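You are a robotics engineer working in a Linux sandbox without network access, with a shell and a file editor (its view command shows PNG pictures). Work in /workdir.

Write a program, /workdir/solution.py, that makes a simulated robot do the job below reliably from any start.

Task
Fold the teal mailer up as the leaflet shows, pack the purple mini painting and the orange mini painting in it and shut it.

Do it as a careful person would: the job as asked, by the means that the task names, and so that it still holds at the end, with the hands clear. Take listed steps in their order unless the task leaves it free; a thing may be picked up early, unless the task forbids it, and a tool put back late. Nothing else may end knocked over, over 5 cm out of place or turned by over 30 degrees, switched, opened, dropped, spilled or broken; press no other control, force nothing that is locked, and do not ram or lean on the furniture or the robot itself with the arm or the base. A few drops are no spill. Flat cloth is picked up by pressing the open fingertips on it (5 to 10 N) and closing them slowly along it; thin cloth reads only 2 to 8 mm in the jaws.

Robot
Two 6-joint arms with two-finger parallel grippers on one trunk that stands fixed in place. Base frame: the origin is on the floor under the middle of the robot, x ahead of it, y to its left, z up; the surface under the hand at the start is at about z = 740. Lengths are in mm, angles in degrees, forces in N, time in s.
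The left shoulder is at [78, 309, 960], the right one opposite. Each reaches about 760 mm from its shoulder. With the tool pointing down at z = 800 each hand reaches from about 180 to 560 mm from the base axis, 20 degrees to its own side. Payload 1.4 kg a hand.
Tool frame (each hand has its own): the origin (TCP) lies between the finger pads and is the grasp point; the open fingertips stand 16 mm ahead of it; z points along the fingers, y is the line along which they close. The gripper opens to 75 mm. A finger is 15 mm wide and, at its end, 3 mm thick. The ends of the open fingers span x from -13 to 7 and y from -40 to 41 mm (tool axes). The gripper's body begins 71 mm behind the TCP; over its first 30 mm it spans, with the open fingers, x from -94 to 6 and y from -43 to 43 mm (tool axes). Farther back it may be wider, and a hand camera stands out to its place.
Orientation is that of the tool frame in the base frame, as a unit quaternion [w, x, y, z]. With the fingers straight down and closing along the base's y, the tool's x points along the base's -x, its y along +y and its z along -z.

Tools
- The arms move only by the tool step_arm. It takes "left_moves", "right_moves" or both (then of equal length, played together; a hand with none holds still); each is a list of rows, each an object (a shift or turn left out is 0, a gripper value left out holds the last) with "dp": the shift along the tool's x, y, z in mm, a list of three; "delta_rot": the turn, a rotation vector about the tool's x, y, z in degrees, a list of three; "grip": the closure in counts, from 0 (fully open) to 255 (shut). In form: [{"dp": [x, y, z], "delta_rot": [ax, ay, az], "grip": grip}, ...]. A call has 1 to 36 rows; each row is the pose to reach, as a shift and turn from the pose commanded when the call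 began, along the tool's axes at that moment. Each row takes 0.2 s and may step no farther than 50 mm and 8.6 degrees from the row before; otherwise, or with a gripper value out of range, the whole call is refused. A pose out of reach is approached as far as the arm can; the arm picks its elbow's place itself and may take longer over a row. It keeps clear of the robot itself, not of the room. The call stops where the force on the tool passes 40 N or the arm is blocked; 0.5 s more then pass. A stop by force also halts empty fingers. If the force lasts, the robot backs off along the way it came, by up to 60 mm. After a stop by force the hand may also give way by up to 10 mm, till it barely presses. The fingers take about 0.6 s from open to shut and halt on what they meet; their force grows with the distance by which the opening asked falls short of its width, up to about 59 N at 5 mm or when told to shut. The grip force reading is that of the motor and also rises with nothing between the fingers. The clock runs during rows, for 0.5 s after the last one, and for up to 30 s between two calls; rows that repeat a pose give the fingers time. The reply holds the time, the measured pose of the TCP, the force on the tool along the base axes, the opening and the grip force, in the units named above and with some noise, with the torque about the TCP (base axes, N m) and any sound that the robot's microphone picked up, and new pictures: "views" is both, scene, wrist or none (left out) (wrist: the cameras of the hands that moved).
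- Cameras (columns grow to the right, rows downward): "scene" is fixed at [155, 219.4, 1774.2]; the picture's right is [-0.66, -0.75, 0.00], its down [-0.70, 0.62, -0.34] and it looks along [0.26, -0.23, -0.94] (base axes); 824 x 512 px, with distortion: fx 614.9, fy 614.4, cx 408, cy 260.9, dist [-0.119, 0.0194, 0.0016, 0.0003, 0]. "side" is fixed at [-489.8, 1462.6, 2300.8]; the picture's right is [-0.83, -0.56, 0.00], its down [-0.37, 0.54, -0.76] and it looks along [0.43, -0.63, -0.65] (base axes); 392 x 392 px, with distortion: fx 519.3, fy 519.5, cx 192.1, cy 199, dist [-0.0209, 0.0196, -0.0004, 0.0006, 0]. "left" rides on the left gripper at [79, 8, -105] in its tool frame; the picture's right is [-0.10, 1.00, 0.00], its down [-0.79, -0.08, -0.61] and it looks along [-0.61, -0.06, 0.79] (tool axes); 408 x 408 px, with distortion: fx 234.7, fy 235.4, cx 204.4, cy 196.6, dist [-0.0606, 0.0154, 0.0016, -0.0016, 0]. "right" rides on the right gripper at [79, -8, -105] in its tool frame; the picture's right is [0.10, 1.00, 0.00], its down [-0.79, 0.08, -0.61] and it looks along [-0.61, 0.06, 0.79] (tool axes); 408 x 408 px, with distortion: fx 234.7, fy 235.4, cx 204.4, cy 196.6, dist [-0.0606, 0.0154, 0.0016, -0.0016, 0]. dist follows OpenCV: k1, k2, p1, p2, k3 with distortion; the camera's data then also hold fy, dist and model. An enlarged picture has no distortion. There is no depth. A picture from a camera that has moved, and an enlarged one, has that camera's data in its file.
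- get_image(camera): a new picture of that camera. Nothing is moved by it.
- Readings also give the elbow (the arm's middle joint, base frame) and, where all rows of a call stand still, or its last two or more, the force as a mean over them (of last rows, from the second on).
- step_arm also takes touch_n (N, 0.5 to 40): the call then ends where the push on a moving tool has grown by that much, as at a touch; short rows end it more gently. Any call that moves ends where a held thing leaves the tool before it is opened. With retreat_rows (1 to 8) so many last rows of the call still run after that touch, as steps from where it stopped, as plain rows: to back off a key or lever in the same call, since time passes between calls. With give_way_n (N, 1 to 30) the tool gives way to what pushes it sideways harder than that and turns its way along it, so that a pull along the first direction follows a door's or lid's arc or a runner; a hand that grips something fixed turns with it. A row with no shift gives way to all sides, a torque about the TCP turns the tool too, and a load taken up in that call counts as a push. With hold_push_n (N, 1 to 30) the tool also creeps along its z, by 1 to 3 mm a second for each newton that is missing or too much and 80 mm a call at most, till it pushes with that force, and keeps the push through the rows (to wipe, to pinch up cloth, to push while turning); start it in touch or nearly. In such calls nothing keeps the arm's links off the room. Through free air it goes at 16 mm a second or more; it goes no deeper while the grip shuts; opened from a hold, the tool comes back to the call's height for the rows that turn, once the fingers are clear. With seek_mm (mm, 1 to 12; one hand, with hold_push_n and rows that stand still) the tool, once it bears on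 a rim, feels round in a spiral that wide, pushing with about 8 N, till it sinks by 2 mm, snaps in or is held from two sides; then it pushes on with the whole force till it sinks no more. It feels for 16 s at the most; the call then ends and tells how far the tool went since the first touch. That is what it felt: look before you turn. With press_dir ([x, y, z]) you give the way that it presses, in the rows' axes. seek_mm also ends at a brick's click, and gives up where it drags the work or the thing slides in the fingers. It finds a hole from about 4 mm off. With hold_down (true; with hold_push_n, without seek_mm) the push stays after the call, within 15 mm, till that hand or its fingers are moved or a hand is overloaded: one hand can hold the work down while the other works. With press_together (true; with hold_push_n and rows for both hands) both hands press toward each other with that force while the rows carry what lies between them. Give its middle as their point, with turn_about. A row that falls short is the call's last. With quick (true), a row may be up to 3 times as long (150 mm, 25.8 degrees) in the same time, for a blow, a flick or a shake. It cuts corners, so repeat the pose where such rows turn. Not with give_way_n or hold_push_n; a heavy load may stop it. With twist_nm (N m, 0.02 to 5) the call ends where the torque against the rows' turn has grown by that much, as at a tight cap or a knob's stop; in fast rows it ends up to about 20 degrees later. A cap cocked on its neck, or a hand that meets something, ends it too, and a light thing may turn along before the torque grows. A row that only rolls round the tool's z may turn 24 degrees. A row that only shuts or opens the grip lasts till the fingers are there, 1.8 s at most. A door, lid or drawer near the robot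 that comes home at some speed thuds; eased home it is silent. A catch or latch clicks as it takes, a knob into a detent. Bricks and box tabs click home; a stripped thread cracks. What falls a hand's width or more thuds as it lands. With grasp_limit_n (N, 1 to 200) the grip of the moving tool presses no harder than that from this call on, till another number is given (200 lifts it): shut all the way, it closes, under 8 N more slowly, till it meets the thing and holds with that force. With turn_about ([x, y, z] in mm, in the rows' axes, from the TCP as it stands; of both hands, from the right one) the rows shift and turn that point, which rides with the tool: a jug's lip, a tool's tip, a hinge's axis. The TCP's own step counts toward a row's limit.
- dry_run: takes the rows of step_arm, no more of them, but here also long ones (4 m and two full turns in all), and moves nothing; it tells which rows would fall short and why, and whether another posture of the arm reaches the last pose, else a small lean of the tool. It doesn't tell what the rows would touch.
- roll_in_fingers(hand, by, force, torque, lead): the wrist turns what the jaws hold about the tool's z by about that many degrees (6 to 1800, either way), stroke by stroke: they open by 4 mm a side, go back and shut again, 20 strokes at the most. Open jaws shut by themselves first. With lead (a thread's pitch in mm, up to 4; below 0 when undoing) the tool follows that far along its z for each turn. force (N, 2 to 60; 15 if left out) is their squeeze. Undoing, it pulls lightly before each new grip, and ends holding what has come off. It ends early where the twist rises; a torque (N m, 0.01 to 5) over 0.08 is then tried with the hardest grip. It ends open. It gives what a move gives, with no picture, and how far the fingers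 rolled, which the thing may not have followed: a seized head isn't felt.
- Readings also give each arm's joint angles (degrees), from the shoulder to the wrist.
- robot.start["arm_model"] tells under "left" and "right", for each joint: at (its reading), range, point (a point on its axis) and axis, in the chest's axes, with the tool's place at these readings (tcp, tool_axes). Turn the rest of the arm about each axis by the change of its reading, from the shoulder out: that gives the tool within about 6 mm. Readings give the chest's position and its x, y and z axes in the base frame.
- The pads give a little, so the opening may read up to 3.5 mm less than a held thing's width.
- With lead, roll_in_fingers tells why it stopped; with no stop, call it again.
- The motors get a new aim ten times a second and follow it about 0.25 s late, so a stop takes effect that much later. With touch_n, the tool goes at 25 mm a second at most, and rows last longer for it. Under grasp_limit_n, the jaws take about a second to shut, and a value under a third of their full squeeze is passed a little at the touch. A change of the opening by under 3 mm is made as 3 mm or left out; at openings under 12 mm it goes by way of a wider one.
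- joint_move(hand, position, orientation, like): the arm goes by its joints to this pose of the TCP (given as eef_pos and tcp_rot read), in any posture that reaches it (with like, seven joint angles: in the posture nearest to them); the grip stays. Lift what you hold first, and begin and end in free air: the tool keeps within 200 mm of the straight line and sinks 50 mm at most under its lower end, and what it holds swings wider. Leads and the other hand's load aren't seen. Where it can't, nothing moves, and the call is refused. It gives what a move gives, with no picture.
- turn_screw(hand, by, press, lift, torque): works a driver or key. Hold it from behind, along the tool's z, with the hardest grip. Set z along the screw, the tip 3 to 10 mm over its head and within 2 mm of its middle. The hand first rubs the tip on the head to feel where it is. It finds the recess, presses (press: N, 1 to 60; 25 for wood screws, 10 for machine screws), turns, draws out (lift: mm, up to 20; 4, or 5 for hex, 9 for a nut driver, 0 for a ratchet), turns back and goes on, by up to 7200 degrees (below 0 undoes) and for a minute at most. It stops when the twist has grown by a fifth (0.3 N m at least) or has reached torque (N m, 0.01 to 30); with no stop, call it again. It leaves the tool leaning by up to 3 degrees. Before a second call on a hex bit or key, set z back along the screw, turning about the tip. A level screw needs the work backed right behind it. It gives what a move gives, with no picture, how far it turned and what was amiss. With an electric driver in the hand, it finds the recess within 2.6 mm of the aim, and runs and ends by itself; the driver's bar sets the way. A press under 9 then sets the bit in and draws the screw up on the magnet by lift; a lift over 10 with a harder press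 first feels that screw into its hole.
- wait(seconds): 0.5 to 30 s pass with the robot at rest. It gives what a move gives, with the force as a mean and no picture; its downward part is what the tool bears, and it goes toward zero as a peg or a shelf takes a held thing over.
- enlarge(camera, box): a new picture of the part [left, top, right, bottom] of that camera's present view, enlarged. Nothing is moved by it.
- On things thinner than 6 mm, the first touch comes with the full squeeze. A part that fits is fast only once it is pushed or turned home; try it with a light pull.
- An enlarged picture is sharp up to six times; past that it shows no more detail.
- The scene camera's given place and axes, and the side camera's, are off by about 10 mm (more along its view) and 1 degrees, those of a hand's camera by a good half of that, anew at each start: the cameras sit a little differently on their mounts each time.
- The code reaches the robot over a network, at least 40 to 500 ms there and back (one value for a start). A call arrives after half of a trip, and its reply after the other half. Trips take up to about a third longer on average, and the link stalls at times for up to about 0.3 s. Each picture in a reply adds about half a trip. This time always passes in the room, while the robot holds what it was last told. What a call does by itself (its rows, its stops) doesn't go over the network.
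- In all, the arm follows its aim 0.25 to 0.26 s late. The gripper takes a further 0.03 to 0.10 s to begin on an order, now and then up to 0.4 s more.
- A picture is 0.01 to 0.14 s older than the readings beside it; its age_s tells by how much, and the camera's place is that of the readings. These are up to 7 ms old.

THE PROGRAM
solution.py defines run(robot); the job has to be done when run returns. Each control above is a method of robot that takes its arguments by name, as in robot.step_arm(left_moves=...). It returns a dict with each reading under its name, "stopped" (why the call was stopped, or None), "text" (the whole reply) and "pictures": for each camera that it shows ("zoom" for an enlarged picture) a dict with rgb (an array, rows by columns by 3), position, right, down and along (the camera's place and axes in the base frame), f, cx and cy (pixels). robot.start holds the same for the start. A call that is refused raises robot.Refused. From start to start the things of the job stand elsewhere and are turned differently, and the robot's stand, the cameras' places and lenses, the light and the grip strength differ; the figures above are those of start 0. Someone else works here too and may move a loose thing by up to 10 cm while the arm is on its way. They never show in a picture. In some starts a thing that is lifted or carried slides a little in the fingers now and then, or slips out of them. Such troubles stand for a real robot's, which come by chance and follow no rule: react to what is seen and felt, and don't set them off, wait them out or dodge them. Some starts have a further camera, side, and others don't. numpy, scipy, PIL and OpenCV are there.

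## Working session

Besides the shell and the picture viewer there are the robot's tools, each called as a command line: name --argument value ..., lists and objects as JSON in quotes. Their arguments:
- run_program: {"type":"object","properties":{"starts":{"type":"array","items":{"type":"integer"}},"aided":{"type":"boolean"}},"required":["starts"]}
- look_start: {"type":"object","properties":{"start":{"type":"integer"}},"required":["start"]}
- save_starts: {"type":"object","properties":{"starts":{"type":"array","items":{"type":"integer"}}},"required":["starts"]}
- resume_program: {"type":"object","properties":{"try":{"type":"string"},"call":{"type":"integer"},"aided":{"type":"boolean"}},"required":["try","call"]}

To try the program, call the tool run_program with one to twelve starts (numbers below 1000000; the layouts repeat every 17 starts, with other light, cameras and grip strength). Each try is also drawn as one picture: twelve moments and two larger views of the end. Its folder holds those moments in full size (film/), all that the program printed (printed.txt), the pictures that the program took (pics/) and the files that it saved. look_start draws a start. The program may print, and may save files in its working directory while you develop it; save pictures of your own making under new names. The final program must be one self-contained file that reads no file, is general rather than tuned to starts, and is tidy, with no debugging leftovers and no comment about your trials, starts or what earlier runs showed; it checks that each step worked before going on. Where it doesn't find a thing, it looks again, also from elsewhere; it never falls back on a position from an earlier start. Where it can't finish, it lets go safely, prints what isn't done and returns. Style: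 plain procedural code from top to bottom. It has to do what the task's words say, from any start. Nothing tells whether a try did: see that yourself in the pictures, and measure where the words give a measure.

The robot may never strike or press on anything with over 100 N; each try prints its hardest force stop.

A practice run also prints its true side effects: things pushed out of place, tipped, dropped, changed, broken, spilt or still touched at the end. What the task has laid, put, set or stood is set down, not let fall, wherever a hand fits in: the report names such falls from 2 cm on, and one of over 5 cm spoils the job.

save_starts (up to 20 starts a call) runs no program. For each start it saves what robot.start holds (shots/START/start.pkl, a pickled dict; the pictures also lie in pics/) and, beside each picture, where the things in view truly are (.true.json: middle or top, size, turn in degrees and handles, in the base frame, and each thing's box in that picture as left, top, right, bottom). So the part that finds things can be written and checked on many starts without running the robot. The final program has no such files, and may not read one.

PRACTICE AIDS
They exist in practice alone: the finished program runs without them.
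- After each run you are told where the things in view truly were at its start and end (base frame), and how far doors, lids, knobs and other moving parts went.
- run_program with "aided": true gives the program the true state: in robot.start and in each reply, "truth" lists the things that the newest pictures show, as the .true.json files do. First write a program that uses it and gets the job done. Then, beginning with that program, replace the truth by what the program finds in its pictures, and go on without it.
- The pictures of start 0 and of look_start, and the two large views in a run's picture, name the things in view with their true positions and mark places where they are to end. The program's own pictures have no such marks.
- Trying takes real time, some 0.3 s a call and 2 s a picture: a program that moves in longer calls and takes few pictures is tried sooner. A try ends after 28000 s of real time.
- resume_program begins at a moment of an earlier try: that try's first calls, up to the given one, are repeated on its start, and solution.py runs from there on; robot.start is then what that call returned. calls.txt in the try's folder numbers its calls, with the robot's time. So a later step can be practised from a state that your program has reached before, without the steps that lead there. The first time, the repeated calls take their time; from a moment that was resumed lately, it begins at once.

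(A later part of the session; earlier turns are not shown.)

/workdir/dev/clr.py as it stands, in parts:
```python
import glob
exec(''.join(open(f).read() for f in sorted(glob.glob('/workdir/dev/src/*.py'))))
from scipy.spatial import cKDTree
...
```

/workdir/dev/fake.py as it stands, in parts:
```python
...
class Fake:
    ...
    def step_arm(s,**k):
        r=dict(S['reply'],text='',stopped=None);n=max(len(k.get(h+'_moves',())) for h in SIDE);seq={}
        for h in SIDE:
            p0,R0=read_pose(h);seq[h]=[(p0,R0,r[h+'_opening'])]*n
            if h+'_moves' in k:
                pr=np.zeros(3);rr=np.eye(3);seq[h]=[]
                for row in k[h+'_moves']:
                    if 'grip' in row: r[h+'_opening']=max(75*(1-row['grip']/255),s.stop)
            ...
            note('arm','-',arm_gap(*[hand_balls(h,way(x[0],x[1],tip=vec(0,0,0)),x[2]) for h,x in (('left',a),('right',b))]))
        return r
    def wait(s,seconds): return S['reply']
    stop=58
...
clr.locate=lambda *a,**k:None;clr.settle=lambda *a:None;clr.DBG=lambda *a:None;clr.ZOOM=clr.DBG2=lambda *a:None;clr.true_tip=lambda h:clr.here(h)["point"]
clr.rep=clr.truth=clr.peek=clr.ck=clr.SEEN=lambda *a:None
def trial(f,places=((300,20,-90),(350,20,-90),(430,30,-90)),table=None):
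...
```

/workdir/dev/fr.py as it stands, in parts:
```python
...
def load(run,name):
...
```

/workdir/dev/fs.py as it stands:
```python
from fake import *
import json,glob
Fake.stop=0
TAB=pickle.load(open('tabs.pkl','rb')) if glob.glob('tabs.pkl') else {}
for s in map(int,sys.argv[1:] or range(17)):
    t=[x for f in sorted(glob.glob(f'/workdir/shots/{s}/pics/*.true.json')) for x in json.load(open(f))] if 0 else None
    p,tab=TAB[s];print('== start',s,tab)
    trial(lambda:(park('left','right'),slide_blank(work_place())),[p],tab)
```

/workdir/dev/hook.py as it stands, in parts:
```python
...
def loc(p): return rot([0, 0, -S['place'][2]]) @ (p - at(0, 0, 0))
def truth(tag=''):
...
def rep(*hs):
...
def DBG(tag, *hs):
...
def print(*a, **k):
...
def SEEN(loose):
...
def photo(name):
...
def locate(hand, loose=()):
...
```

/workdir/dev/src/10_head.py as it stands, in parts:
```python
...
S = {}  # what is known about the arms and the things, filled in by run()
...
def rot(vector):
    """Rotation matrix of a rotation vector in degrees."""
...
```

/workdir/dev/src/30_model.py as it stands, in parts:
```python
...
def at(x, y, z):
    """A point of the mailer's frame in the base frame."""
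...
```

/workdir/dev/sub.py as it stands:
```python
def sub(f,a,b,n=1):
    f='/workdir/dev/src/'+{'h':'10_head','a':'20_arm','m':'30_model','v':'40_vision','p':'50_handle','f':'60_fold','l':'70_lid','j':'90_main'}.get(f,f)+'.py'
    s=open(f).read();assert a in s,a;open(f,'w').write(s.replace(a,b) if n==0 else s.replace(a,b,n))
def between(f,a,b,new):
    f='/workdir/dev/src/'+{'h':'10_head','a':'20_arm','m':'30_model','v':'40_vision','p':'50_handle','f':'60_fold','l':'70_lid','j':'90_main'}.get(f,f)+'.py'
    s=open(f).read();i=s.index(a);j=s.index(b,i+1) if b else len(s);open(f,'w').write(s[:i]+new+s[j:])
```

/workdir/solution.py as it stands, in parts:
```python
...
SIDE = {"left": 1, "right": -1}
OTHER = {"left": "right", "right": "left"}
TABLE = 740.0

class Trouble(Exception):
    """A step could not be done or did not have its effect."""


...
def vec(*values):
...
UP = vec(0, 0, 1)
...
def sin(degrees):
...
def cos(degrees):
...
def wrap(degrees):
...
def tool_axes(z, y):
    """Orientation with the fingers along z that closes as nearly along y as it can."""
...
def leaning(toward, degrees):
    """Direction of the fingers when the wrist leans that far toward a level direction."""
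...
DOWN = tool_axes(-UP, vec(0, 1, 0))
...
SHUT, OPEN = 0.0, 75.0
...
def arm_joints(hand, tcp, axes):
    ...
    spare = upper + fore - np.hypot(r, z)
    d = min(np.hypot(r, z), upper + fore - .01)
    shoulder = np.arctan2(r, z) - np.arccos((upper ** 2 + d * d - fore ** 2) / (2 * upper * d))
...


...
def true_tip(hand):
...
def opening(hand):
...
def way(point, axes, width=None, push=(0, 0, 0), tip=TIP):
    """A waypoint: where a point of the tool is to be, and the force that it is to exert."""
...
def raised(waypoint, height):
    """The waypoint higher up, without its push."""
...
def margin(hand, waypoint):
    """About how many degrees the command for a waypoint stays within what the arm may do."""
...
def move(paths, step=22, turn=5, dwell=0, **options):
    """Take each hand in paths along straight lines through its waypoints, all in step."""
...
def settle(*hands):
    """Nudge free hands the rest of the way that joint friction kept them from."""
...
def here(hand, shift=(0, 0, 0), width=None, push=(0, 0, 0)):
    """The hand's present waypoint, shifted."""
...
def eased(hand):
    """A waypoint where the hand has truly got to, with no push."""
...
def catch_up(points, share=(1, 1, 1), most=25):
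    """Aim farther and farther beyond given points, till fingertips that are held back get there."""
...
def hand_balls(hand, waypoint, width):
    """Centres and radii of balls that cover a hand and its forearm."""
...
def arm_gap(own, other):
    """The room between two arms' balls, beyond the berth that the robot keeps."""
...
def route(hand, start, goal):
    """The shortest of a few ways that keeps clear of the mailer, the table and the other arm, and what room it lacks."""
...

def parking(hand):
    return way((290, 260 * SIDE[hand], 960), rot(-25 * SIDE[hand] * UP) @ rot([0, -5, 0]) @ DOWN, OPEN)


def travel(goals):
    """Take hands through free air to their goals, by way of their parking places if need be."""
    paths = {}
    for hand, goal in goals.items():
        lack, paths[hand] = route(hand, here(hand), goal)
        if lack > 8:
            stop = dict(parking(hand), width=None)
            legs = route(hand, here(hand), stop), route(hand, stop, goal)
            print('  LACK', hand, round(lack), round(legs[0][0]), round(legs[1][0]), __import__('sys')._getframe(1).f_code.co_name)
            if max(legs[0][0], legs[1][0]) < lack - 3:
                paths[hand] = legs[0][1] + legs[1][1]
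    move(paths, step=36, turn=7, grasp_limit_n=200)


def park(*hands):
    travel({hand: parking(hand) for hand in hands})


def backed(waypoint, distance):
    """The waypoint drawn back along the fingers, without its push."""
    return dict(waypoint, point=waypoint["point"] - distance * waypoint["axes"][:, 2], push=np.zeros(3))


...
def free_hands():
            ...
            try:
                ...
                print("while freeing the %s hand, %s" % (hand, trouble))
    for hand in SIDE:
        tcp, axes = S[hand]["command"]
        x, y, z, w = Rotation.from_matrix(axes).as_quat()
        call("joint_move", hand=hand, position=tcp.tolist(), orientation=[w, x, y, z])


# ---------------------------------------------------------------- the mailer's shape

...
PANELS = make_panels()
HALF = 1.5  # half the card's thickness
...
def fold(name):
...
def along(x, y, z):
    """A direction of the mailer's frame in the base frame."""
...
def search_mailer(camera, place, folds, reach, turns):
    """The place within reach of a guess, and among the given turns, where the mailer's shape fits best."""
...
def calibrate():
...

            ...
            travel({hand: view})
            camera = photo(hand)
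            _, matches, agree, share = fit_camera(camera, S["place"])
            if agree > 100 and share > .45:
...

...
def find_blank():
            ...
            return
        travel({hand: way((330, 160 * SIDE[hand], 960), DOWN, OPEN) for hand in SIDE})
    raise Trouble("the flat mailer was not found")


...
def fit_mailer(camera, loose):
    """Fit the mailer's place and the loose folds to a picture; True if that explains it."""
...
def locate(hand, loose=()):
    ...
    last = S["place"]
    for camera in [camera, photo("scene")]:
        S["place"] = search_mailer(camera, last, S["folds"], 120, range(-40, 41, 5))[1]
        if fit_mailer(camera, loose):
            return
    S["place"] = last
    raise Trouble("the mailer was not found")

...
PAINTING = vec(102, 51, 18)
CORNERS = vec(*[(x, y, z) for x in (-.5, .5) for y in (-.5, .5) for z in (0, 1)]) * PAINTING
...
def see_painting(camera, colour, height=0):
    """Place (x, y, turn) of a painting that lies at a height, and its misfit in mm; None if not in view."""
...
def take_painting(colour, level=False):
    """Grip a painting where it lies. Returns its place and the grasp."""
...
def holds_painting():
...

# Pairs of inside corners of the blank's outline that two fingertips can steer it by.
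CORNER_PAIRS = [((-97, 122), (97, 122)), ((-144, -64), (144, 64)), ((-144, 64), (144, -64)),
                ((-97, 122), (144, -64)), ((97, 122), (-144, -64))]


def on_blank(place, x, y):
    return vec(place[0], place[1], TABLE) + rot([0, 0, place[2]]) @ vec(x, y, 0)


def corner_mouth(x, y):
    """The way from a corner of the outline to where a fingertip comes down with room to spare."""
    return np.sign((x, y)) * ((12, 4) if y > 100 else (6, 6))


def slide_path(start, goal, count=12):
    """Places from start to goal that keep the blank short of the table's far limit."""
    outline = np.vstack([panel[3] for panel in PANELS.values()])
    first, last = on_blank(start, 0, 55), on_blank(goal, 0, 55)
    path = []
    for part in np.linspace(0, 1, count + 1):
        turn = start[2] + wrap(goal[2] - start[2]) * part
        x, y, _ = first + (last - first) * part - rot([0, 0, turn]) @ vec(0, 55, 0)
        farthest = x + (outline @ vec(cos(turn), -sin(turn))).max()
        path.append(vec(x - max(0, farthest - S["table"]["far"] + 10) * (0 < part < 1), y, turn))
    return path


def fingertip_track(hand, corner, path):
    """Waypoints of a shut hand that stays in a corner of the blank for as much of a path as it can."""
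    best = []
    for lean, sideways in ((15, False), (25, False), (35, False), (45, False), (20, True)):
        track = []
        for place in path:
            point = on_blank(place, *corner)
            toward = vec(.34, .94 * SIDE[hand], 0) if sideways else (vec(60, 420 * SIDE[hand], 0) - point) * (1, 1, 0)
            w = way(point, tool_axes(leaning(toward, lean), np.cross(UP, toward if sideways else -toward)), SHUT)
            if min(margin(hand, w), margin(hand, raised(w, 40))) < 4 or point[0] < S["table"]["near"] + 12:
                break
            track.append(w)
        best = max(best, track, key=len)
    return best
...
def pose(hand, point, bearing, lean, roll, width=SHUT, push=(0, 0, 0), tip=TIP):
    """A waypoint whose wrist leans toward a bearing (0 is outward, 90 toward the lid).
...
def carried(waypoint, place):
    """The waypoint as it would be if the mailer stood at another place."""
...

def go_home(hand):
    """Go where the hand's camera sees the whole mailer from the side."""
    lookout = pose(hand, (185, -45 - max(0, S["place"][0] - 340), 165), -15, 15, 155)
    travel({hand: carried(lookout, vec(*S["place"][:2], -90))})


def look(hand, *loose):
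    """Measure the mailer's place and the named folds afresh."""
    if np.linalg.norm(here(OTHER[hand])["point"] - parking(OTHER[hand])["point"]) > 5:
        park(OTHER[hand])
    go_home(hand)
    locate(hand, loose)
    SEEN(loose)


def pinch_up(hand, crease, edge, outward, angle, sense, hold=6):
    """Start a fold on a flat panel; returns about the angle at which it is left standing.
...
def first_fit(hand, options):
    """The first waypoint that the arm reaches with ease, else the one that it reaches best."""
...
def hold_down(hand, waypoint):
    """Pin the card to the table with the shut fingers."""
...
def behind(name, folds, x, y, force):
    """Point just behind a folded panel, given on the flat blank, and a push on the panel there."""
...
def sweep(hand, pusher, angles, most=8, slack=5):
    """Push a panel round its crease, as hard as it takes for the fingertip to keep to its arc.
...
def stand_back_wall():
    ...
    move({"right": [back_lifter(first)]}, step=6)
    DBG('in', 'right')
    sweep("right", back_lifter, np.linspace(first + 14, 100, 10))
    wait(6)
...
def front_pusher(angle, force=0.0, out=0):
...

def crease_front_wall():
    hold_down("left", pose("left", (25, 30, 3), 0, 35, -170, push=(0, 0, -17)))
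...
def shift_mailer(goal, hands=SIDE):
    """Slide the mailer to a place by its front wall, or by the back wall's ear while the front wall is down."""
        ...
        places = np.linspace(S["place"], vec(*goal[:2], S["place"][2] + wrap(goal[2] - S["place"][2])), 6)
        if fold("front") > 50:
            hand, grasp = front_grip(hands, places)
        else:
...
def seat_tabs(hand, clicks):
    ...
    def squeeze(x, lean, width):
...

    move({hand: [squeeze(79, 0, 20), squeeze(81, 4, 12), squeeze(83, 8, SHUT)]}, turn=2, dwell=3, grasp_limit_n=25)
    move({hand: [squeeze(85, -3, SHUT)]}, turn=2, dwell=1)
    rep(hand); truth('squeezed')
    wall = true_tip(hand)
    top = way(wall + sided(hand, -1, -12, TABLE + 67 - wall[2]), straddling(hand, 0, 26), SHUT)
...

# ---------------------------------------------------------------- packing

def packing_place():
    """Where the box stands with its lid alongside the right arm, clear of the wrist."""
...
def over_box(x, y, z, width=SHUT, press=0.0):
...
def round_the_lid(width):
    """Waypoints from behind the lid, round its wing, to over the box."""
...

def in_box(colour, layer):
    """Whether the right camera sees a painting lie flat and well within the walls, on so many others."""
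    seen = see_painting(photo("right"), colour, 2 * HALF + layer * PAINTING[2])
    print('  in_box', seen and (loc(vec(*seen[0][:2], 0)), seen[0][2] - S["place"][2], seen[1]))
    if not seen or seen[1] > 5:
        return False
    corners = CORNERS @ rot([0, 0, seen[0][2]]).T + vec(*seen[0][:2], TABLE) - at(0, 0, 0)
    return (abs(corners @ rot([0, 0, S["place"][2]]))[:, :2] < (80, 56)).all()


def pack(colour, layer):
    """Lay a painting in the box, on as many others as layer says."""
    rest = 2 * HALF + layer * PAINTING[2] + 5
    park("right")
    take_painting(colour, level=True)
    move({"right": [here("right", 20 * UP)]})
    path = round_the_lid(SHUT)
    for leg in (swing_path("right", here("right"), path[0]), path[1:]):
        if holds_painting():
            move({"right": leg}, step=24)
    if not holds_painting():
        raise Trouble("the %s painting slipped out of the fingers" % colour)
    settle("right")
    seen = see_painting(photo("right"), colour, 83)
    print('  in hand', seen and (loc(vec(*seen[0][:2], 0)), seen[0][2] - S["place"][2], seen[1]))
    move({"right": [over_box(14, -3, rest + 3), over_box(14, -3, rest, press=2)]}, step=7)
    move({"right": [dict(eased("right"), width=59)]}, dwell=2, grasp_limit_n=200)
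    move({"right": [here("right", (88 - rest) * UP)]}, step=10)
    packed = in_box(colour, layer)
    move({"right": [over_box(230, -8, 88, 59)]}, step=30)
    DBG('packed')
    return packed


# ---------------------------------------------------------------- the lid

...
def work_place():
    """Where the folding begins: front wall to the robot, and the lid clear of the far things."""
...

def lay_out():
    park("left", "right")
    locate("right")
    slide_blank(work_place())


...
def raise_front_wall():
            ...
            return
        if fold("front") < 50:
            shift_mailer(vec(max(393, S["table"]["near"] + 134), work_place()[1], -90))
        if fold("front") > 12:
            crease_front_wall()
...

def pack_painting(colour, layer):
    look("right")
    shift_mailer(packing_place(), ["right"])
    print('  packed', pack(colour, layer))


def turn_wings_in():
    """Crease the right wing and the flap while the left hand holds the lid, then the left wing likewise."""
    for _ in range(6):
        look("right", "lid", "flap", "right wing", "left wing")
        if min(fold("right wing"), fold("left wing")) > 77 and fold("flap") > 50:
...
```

```bash
cd /workdir/dev; cat t5.py | head -40; python3 - <<'EOF'
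from clr import *
import pickle
for f in sorted(glob.glob('../runs/074_start0/loc0*.pkl'))[8:]:
    d=pickle.load(open(f,'rb'));S['place']=d['after'][0]
    c=rot([0,0,-S['place'][2]])@(d['cam']['position']-at(0,0,0))
    print(f[-10:],d['t'],d['loose'],d['after'][1].get('front'),d['truth'].get('front wall'),'cam',c,'edge-on at',round(np.degrees(np.arctan2(c[2],-(c[1]+56.5)))))
EOF
```

```text
from t4 import *
def overlay(c,p,folds,centre,w,out,k=6):
    u,v=project(c,centre);im=cv2.resize(np.uint8(c['rgb'][...,::-1]),None,fx=k,fy=k,interpolation=cv2.INTER_CUBIC)
    for fo,col in folds:
      for n,(R,t) in panel_frames(p,fo).items():
        kk=vec(*PANELS[n][3]);P=np.c_[kk,np.full(len(kk),3)]@R.T+t
        cv2.polylines(im,[np.int32(((project(c,P)+.5)*k-.5)*8)],True,col,1,cv2.LINE_AA,3)
    cv2.imwrite(out,im[int(max(0,v-w))*k:int(v+w)*k,int(max(0,u-w))*k:int(u+w)*k])
if __name__=='__main__':
  for i,(f,place,tf,alt,ce) in enumerate([
    ('073_start0/pics/437',(402,20,-91),{'back':46,'front':17,'right back ear':23},{'front':-5},(90,-90,0)),
    ('073_start0/pics/172',(355,22,-90),{'right back ear':8},{'right back ear':-1},(110,85,0))]):
    c=cam('../runs/'+f+'_right.png');p=vec(*place)
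    r=search_mailer(c,p,tf,40,range(-8,9,4))[1];turn=rot([0,0,p[2]-r[2]]);c=dict(c,axes=turn@c['axes'],position=turn@(c['position']-vec(*r[:2],0))+vec(*p[:2],0))
    v,_,a,s=fit_outline(lambda v:(shifted(c,v),p,tf),np.zeros(6),.02);c=shifted(c,v);S['place']=p
    print(rot([0,0,-p[2]])@(c['position']-at(0,0,0)))
    overlay(c,p,[(tf,(0,0,255)),(dict(tf,**alt),(255,0,0))],at(*ce),60,f'/tmp/o{i}.png')
loc009.pkl 329.6 ('front', 'back', 'right back ear') 0.0 0.1 cam [286. -20. 269.] edge-on at 98
loc010.pkl 352.2 ('front', 'back') -1.0 0.1 cam [283. -88. 269.] edge-on at 83
loc011.pkl 355.0 () -1.0 0.1 cam [ 142. -101.  179.] edge-on at 76
loc012.pkl 407.8 ('front', 'back', 'right back ear') 16.0 16.7 cam [285. -97. 270.] edge-on at 81
loc013.pkl 494.1 ('front', 'back', 'right back ear') 55.0 54.6 cam [ 267. -134.  266.] edge-on at 74
loc014.pkl 575.0 ('front', 'back', 'right back ear') 59.0 58.6 cam [ 248. -174.  272.] edge-on at 67
loc015.pkl 657.0 ('front', 'back', 'right back ear') 89.0 62.5 cam [ 221. -216.  270.] edge-on at 59
loc016.pkl 659.0 ('back', 'right back ear') 89.0 62.5 cam [ 222. -216.  270.] edge-on at 59
loc017.pkl 689.0 ('back', 'right back ear') 89.0 49.1 cam [ 218. -239.  269.] edge-on at 56
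loc018.pkl 719.2 ('back', 'right back ear') 89.0 49.1 cam [ 212. -236.  270.] edge-on at 56
```

```bash
cd /workdir/dev; rm -f ../solution.py; cp -r src /tmp/src_bak_0915; python3 - <<'EOF'
from sub import *
import re
sub('a',"d = min(np.hypot(r, z), upper + fore - .01)","d = np.clip(np.hypot(r, z), 50, upper + fore - .01)")
between('a','def parking(hand)','def backed(','''def parking(hand):
    return way((290, 35 + 295 * SIDE[hand], 960), rot(-25 * SIDE[hand] * UP) @ rot([0, -5, 0]) @ DOWN, OPEN)


def travel(hand, goal):
    """Take a hand through free air to a goal, by way of its parking place if need be."""
    lack, path = route(hand, here(hand), goal)
    if lack > 8:
        stop = dict(parking(hand), width=None)
        legs = route(hand, here(hand), stop), route(hand, stop, goal)
        print('  LACK', hand, round(lack), round(legs[0][0]), round(legs[1][0]), __import__('sys')._getframe(1).f_code.co_name)
        if max(legs[0][0], legs[1][0]) < lack - 3:
            path = legs[0][1] + legs[1][1]
    move({hand: path}, step=36, turn=7, grasp_limit_n=200)


def park(*hands):
    """Take hands that are not there yet to their parking places, the one with the freer way first."""
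    away = [hand for hand in hands if np.linalg.norm(here(hand)["point"] - parking(hand)["point"]) > 5 or opening(hand) < OPEN - 3]
    if len(away) > 1:
        away.sort(key=lambda hand: route(hand, here(hand), parking(hand))[0])
    for hand in away:
        travel(hand, parking(hand))


''')
sub('v','''        travel({hand: way((330, 160 * SIDE[hand], 960), DOWN, OPEN) for hand in SIDE})
    raise''','''        for hand in SIDE:
            travel(hand, way((330, 60 * SIDE[hand], 960), DOWN, OPEN))
            score, S["place"] = search_mailer(photo(hand), vec(380, 100, 0), {}, 300, range(-180, 180, 6))
            park(hand)
            if score > .5:
                return
    raise''')
sub('v','''    for camera in [camera, photo("scene")]:
        S["place"] = search_mailer(camera, last, S["folds"], 120, range(-40, 41, 5))[1]
        if fit_mailer(camera, loose):
            return
''','''    for reach, turns in ((120, range(-40, 41, 5)), (250, range(-180, 180, 6))):
        for camera in (camera, photo("scene")) if reach < 200 else (photo("scene"), photo(hand)):
            S["place"] = search_mailer(camera, last, S["folds"], reach, turns)[1]
            if fit_mailer(camera, loose):
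                return
''')
between('v','    camera = photo(hand)\n    if fit_mailer','    S["place"] = last\n    raise','''    near = photo(hand)
    if fit_mailer(near, loose):
        return
    last, cameras = S["place"], (near, photo("scene"))
    for reach, turns in ((120, range(-40, 41, 5)), (250, range(-180, 180, 6))):
        for camera in cameras:
            S["place"] = search_mailer(camera, last, S["folds"], reach, turns)[1]
            if fit_mailer(camera, loose):
                return
''')
between('p','# Pairs of inside corners','# ---------------------------------------------------------------- packing' if 0 else None,'''# Pairs of inside corners of the blank's outline that two fingertips can steer it by.
CORNER_PAIRS = [((-144, -64), (144, 64)), ((-144, 64), (144, -64)), ((-100, 123), (144, -64)), ((100, 123), (-144, -64)),
                ((-100, 123), (100, 123))]


def on_blank(place, x, y):
    return vec(place[0], place[1], TABLE) + rot([0, 0, place[2]]) @ vec(x, y, 0)


def slide_path(start, goal, count=12):
    """Places from start to goal that keep the blank short of the table's far limit."""
    outline = np.vstack([panel[3] for panel in PANELS.values()])
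    first, last = on_blank(start, 0, 55), on_blank(goal, 0, 55)
    path = []
    for part in np.linspace(0, 1, count + 1):
        turn = start[2] + wrap(goal[2] - start[2]) * part
        x, y, _ = first + (last - first) * part - rot([0, 0, turn]) @ vec(0, 55, 0)
        farthest = x + (outline @ vec(cos(turn), -sin(turn))).max()
        path.append(vec(x - max(0, farthest - S["table"]["far"] + 10) * (0 < part < 1), y, turn))
    return path


def fingertip_tracks(hand, corner, path):
    """For several leans of a shut hand, waypoints that come down before a corner of the blank and follow it as far as they can."""
    mouth = corner + np.sign(corner) * ((10, 3) if corner[1] > 100 else (6, 6))
    points = [on_blank(path[0], *mouth)] + [on_blank(place, *corner) for place in path]
    for lean, bearing in ((15, None), (20, 70), (25, None), (20, 110), (35, None), (45, None)):
        track = []
        for before, point in zip(points[:1] + points, points):
            toward = (vec(60, 420 * SIDE[hand], 0) - point) * (1, 1, 0) if bearing is None else vec(cos(bearing), SIDE[hand] * sin(bearing), 0)
            axes = tool_axes(leaning(toward, lean), np.cross(UP, toward if bearing == 70 else -toward))
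            onward = (point - before) / (np.linalg.norm(point - before) + 1e-6)
            hard = way(point, axes, SHUT, 4 * onward - 2 * UP)
            if min(margin(hand, hard), margin(hand, raised(hard, 50))) < 3 or point[0] < S["table"]["near"] + 12:
                break
            track.append(dict(hard, push=1.6 * (onward - UP)))
        yield lean, track, [hand_balls(hand, waypoint, SHUT) for waypoint in track]


def plan_slide(path):
    """The two hands' tracks that take the blank farthest along a path, with the least lean."""
    best = 0, {}
    for pair in CORNER_PAIRS:
        for corners in (pair, pair[::-1]):
            options = [fingertip_tracks(hand, corner, path) for hand, corner in zip(SIDE, corners)]
            for left, right in itertools.product(*options):
                count = ([arm_gap(*balls) > 5 for balls in zip(left[2], right[2])] + [False]).index(False)
                score = count - max(left[0], right[0]) / 12 - (left[0] + right[0]) / 100
                if count > 2 and (score > best[0] or not best[1]):
                    best = score, {"left": left[1][:count], "right": right[1][:count]}
    if not best[1]:
        raise Trouble("no corners of the blank can be reached")
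    return best[1]


def steer(tracks):
    """Draw fingertips lightly over the table along their tracks, pulling as hard as friction asks."""
    pulls = {hand: np.zeros(3) for hand in tracks}
    stages = list(zip(*tracks.values()))
    for stage in stages + stages[-1:] * 3:
        move({hand: [dict(goal, push=goal["push"] + pulls[hand])] for hand, goal in zip(tracks, stage)}, step=8)
        lags = {hand: (goal["point"] - true_tip(hand)) * (1, 1, 0) for hand, goal in zip(tracks, stage)}
        print('   ', *[f"{h[0]} lag{lags[h][:2]} z{true_tip(h)[2]-TABLE:.1f} pull{np.linalg.norm(pulls[h]):.1f}" for h in tracks])
        if stage is stages[-1] and max(map(np.linalg.norm, lags.values())) < 3:
            return
        for hand, lag in lags.items():
            pulls[hand] += .1 * lag
            pulls[hand] *= min(1, 4 / (np.linalg.norm(pulls[hand]) + 1e-6))


def slide_blank(goal):
    """Steer the blank to a place with a fingertip of each hand in a corner of its outline."""
    for _ in range(9):
        park("left", "right")
        locate("right")
        print('  slide from', S['place'], 'to', goal)
        x, y, turn = S["place"] - goal
        if -15 < x < 9 and abs(y) < 22 and abs(wrap(turn)) < 5:
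            return
        path = slide_path(S["place"], goal)
        tracks = plan_slide(path)
        print('  plan', [(loc(t[0]['point']).round(), round(np.degrees(np.arccos(-t[0]['axes'][2,2]))), len(t)) for t in tracks.values()])
        for hand in SIDE:
            travel(hand, raised(tracks[hand][0], 50))
        locate("right")
        seen, S["place"] = S["place"], path[0]
        if np.linalg.norm(wrap(seen - path[0]) * (1, 1, 3)) > 15:
            S["place"] = seen
            continue
        for track in tracks.values():
            track[:2] = [carried(waypoint, seen) for waypoint in track[:2]]
        move({hand: [raised(tracks[hand][0], 8)] for hand in SIDE})
        settle(*SIDE)
        move({hand: [dict(tracks[hand][0], push=-3 * UP)] for hand in SIDE}, step=4)
        steer({hand: track[1:] for hand, track in tracks.items()})
        move({hand: [eased(hand), raised(eased(hand), 50)] for hand in SIDE}, step=12)
        S["place"] = path[len(tracks["left"]) - 2]
    raise Trouble("the blank could not be slid into place")


''')
sub('j','''def lay_out():
    park("left", "right")
    locate("right")
    slide_blank(work_place())
''','''def lay_out():
    slide_blank(work_place())
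''')
between('f','def go_home(hand)','def pinch_up','''def go_home(hand):
    """Go where the hand's camera sees the whole mailer from the side."""
    place = vec(*S["place"][:2], np.clip(S["place"][2], -90, -60))
    lookouts = [pose(hand, (185, y, 165), -15, 15, 155) for y in range(-int(np.clip(place[0] - 295, 45, 70)), -150, -15)]
    travel(hand, first_fit(hand, [carried(lookout, place) for lookout in lookouts]))


def look(hand, *loose):
    """Measure the mailer's place and the named folds afresh."""
    park(OTHER[hand])
    go_home(hand)
    locate(hand, loose)
    SEEN(loose)


''')
between('f','def crease_front_wall','    DBG(\'in\', \'right\')\n    sweep("right", front_pusher','''def raise_front_ear(entry):
    """Bend the front wall's ear up, so that it does not stop the finger that slides in under it."""
    def under(angle, force):
        point, push = behind("right front ear", {"front": fold("front"), "right front ear": angle}, 125, -96, force)
        return dict(entry, point=at(*point), push=along(*push))

    move({"right": [dict(entry, point=at(124, -98, 2))] + [under(angle, 1.5) for angle in range(10, 71, 15)]}, step=5)
    wait(2)
    DBG('ear', 'right')
    move({"right": [under(angle, 0) for angle in (45, 20, 0)]}, step=8)


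def crease_front_wall():
    hold_down("left", pose("left", (0, 32, 3), 0, 42, -165, push=(0, -3, -16)))
    first = max(0, S["folds"]["front"] - 14)
    entry = dict(front_pusher(first, out=80), push=along(-1, 0, -1))
    travel("right", raised(front_pusher(first, out=85), 70))
    move({"right": [raised(front_pusher(first, out=85), 5)]})
    settle("right")
    move({"right": [entry]}, step=5)
    if fold("front") < 35:
        raise_front_ear(entry)
    move({"right": [dict(front_pusher(first, out=out), push=entry["push"]) for out in (50, 0)]}, step=5)
    catch_up({"right": front_pusher(first)["point"]}, (1, 1, 0), 15)
''')
sub('f','''        if fold("front") > 50:
            hand, grasp = front_grip''','''        if fold("front") > 64 or fold("back") > 64 or fold("right back ear") > 45:
            hand, grasp = front_grip''')
sub('f','''    move({hand: [squeeze(79, 0, 20), squeeze(81, 4, 12), squeeze(83, 8, SHUT)]}, turn=2, dwell=3, grasp_limit_n=25)
    move({hand: [squeeze(85, -3, SHUT)]}, turn=2, dwell=1)
''','''    move({hand: [squeeze(79, 0, 20), squeeze(81, 4, 12)]}, turn=2, grasp_limit_n=25)
    for lean, force in ((8, 25), (13, 32), (17, 40)):
        move({hand: [squeeze(83, lean, SHUT)]}, turn=2, dwell=3, grasp_limit_n=force)
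        move({hand: [squeeze(85, -3, SHUT)]}, turn=2, dwell=1)
        rep(hand)
        if opening(hand) < 11:
            break
''')
sub('f',"    rep(hand); truth('squeezed')\n","    truth('squeezed')\n")
sub('j','''        if fold("front") < 50:
            shift_mailer(vec(max(393, S["table"]["near"] + 134), work_place()[1], -90))
''','''        shift_mailer(vec(max(390, S["table"]["near"] + 128), work_place()[1], -81))
''')
between('l','def in_box','# ---------------------------------------------------------------- the lid','''def in_box(colour, layer):
    """Whether the right camera, from over the box, sees a painting lie within the walls, on so many others."""
    seen = see_painting(photo("right"), colour, 2 * HALF + layer * PAINTING[2])
    print('  in_box', seen and (loc(vec(*seen[0][:2], 0)), seen[0][2] - S["place"][2], seen[1]))
    if not seen or seen[1] > 8:
        return False
    corners = CORNERS @ rot([0, 0, seen[0][2]]).T + vec(*seen[0][:2], TABLE) - at(0, 0, 0)
    return (abs(corners @ rot([0, 0, S["place"][2]]))[:, :2] < (86, 62)).all()


def pack(colour, layer):
    """Lay a painting in the box, on as many others as layer says; True if it is then seen to lie there."""
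    rest = 2 * HALF + layer * PAINTING[2] + 5
    park("right")
    take_painting(colour, level=True)
    move({"right": [here("right", 20 * UP)]})
    path = round_the_lid(SHUT)
    for leg in (route("right", here("right"), path[0])[1], path[1:3], path[3:]):
        if holds_painting():
            move({"right": leg}, step=24)
    if holds_painting():
        settle("right")
        move({"right": [over_box(14, -3, rest + 3), over_box(14, -3, rest, press=2)]}, step=7)
        move({"right": [dict(eased("right"), width=59)]}, dwell=2, grasp_limit_n=200)
        move({"right": [here("right", (88 - rest) * UP)]}, step=10)
    else:
        print("the %s painting slipped out of the fingers" % colour)
        travel("right", over_box(14, -3, 88, 59))
    packed = in_box(colour, layer)
    move({"right": [over_box(230, -8, 88, 59)]}, step=30)
    DBG('packed')
    return packed


''')
between('j','def pack_painting','def turn_wings_in','''def pack_painting(colour, layer):
    for _ in range(3):
        look("right")
        shift_mailer(packing_place(), ["right"])
        if pack(colour, layer):
            return
    raise Trouble("the %s painting did not get into the box" % colour)


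''')
import glob
for f in glob.glob('src/*.py'):
    s=open(f).read()
    s=re.sub(r'travel\(\{("?\w+"?): (.*)\}\)$',r'travel(\1, \2)',s,flags=re.M)
    open(f,'w').write(s)
sub('h','\n\nclass Trouble','\n\nclass Trouble')
EOF
grep -n "travel(" src/*.py | cut -c1-150; python3 - <<'EOF'
s=open('/workdir/dev/hook.py').read()
s=s.replace("            return r\n        return f","""            for h in SIDE:
                F = np.linalg.norm(r.get(h + '_contact_force', 0))
                if F > 30 and k == 'step_arm' and abs(F - s.__dict__.get(h, 0)) > 2: print('  FORCE', h, round(F), np.array(r[h + '_contact_force']), 't%.0f' % r['clock']); s.__dict__[h] = F
            return r
        return f""")
open('/workdir/dev/hook.py','w').write(s)
EOF
sed -i 's/^clr.rep=clr.truth/clr.loc=lambda p:rot([0,0,-S["place"][2]])@(p-at(0,0,0));clr.print=lambda *a,**k:None if a[0]=="   " else print(*a,**k);clr.rep=clr.truth/' fake.py; time python3 fs.py 2>&1 | cut -c1-300
```

```text
src/20_arm.py:325:def travel(hand, goal):
src/20_arm.py:343:        travel(hand, parking(hand))
src/40_vision.py:200:            travel(hand, view)
src/40_vision.py:240:            travel(hand, way((330, 60 * SIDE[hand], 960), DOWN, OPEN))
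src/50_handle.py:7:            travel("right", way((*stand[:2], 930), rot(stand[2] * UP) @ rot([0, -4, 0]) @ DOWN, OPEN))
src/50_handle.py:38:        travel("right", raised(grasp, 70))
src/50_handle.py:45:        travel("right", raised(grasp, 40))
src/50_handle.py:172:            travel(hand, raised(tracks[hand][0], 50))
src/60_fold.py:35:    travel(hand, first_fit(hand, [carried(lookout, place) for lookout in lookouts]))
src/60_fold.py:66:    travel(hand, grip(-5, width, 0, 1, 55, 6))
src/60_fold.py:100:    travel(hand, raised(waypoint, 45))
src/60_fold.py:185:    travel("right", raised(entry, 70))
src/60_fold.py:206:    travel("right", raised(back_lifter(first, x=160), 70))
src/60_fold.py:257:    travel("right", raised(front_pusher(first, out=85), 70))
src/60_fold.py:280:    travel("right", raised(back_pusher(first, out=50), 40))
src/60_fold.py:310:    travel(hand, backed(pusher(first), 20))
src/60_fold.py:351:    travel(hand, backed(waypoint, distance))
src/60_fold.py:416:    travel("right", back_pusher(50, out=50))
src/60_fold.py:472:    travel(hand, low(240, 40))
src/70_lid.py:47:        travel("right", over_box(14, -3, 88, 59))
src/70_lid.py:73:    travel(hand, backed(pusher(first), 20))
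src/70_lid.py:100:    travel(hand, backed(astride(hand, start, first, 24), 20))
== start 0 {'near': 220.0, 'far': 750.0, 'right': -585.0}
  slide from [412.  61. -79.] to [350.  20. -90.]
  plan [(array([-150.,  -70.,    0.]), 15, 14), (array([150.,  70.,   0.]), 15, 14)]
  slide from [350.  20. -90.] to [350.  20. -90.]
[412.  61. -79.] 
== start 1 {'near': 145.0, 'far': 665.0, 'right': -525.0}
  slide from [ 335.  201. -132.] to [350.  20. -90.]
  plan [(array([-150.,  -70.,    0.]), 15, 14), (array([150.,  70.,   0.]), 15, 14)]
  slide from [350.  20. -90.] to [350.  20. -90.]
[ 335.  201. -132.] 
== start 2 {'near': 210.0, 'far': 565.0, 'right': -410.0}
  slide from [400. 217. -26.] to [290.  25. -90.]
  plan [(array([-150.,   70.,    0.]), 20, 8), (array([150., -70.,   0.]), 35, 8)]
  slide from [284. 117. -58.] to [290.  25. -90.]
  plan [(array([-110.,  126.,    0.]), 15, 14), (array([110., 126.,   0.]), 20, 14)]
  slide from [290.  25. -90.] to [290.  25. -90.]
[400. 217. -26.] 
== start 3 {'near': 95.0, 'far': 625.0, 'right': -500.0}
  slide from [ 306.  155. -166.] to [330.  20. -90.]
[ 306.  155. -166.] TROUBLE no corners of the blank can be reached ['trial', '<lambda>', 'slide_blank', 'plan_slide']
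[ 306.  155. -166.] 
== start 4 {'near': 160.0, 'far': 690.0, 'right': -545.0}
  slide from [316.  67. -66.] to [350.  20. -90.]
  plan [(array([-150.,   70.,    0.]), 15, 14), (array([150., -70.,   0.]), 15, 14)]
  slide from [350.  20. -90.] to [350.  20. -90.]
[316.  67. -66.] 
== start 5 {'near': 155.0, 'far': 675.0, 'right': -565.0}
  slide from [280.  42. -84.] to [350.  20. -90.]
  plan [(array([-150.,   70.,    0.]), 15, 14), (array([150., -70.,   0.]), 20, 14)]
  slide from [350.  20. -90.] to [350.  20. -90.]
[280.  42. -84.] 
== start 6 {'near': 275.0, 'far': 795.0, 'right': -480.0}
  slide from [454. 139.  49.] to [355.  20. -90.]
  plan [(array([150.,  70.,   0.]), 15, 5), (array([-150.,  -70.,    0.]), 15, 5)]
  slide from [425.  83.  14.] to [355.  20. -90.]
  plan [(array([-110.,  126.,    0.]), 15, 12), (array([150., -70.,   0.]), 35, 12)]
  slide from [358.  23. -73.] to [355.  20. -90.]
  plan [(array([-150.,   70.,    0.]), 15, 14), (array([150., -70.,   0.]), 15, 14)]
  slide from [355.  20. -90.] to [355.  20. -90.]
[454. 139.  49.] 
== start 7 {'near': 190.0, 'far': 750.0, 'right': -425.0}
  slide from [ 323.  199. -108.] to [350.  20. -90.]
  plan [(array([-110.,  126.,    0.]), 15, 14), (array([110., 126.,   0.]), 15, 14)]
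  slide from [350.  20. -90.] to [350.  20. -90.]
[ 323.  199. -108.] arm - steer<slide_blank -4 ; arm - slide_blank 7 
== start 8 {'near': 185.0, 'far': 660.0, 'right': -445.0}
  slide from [337. 148. -81.] to [350.  20. -90.]
  plan [(array([-150.,   70.,    0.]), 15, 14), (array([150., -70.,   0.]), 15, 14)]
  slide from [350.  20. -90.] to [350.  20. -90.]
[337. 148. -81.] 
== start 9 {'near': 200.0, 'far': 680.0, 'right': -445.0}
  slide from [358. 193. -69.] to [350.  20. -90.]
  plan [(array([-150.,   70.,    0.]), 15, 14), (array([150., -70.,   0.]), 15, 14)]
  slide from [350.  20. -90.] to [350.  20. -90.]
[358. 193. -69.] 
== start 10 {'near': 135.0, 'far': 725.0, 'right': -525.0}
  slide from [380.  -3. -65.] to [350.  20. -90.]
  plan [(array([-150.,  -70.,    0.]), 15, 14), (array([150.,  70.,   0.]), 15, 14)]
  slide from [350.  20. -90.] to [350.  20. -90.]
[380.  -3. -65.] beam l slide_blank 5 
== start 11 {'near': 215.0, 'far': 730.0, 'right': -495.0}
  slide from [405.  61. -70.] to [350.  20. -90.]
  plan [(array([-150.,  -70.,    0.]), 15, 14), (array([150.,  70.,   0.]), 15, 14)]
  slide from [350.  20. -90.] to [350.  20. -90.]
[405.  61. -70.] 
== start 12 {'near': 165.0, 'far': 705.0, 'right': -500.0}
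  slide from [307. 132. -55.] to [350.  20. -90.]
  plan [(array([-110.,  126.,    0.]), 15, 14), (array([150., -70.,   0.]), 15, 14)]
  slide from [350.  20. -90.] to [350.  20. -90.]
[307. 132. -55.] 
== start 13 {'near': 215.0, 'far': 745.0, 'right': -540.0}
  slide from [ 406.  162. -101.] to [350.  20. -90.]
  plan [(array([-150.,  -70.,    0.]), 15, 14), (array([150.,  70.,   0.]), 15, 14)]
  slide from [350.  20. -90.] to [350.  20. -90.]
[ 406.  162. -101.] 
== start 14 {'near': 170.0, 'far': 630.0, 'right': -430.0}
  slide from [352. 299. -97.] to [335.  20. -90.]
  plan [(array([-150.,   70.,    0.]), 15, 14), (array([150., -70.,   0.]), 15, 14)]
  slide from [335.  20. -90.] to [335.  20. -90.]
[352. 299. -97.] 
== start 15 {'near': 275.0, 'far': 820.0, 'right': -575.0}
  slide from [416.  43. -92.] to [355.  20. -90.]
  plan [(array([-150.,  -70.,    0.]), 15, 14), (array([150.,  70.,   0.]), 15, 14)]
  slide from [355.  20. -90.] to [355.  20. -90.]
[416.  43. -92.] 
== start 16 {'near': 250.0, 'far': 815.0, 'right': -445.0}
  slide from [494.  83.  12.] to [350.  20. -90.]
  plan [(array([110., 126.,   0.]), 25, 7), (array([-150.,  -70.,    0.]), 15, 7)]
  slide from [422.  41. -30.] to [350.  20. -90.]
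  plan [(array([-150.,   70.,    0.]), 15, 14), (array([150., -70.,   0.]), 15, 14)]
  slide from [350.  20. -90.] to [350.  20. -90.]
[494.  83.  12.] arm - steer<slide_blank 6 ; arm - slide_blank -14 
real	0m19.356s
user	0m19.462s
sys	0m0.065s
```

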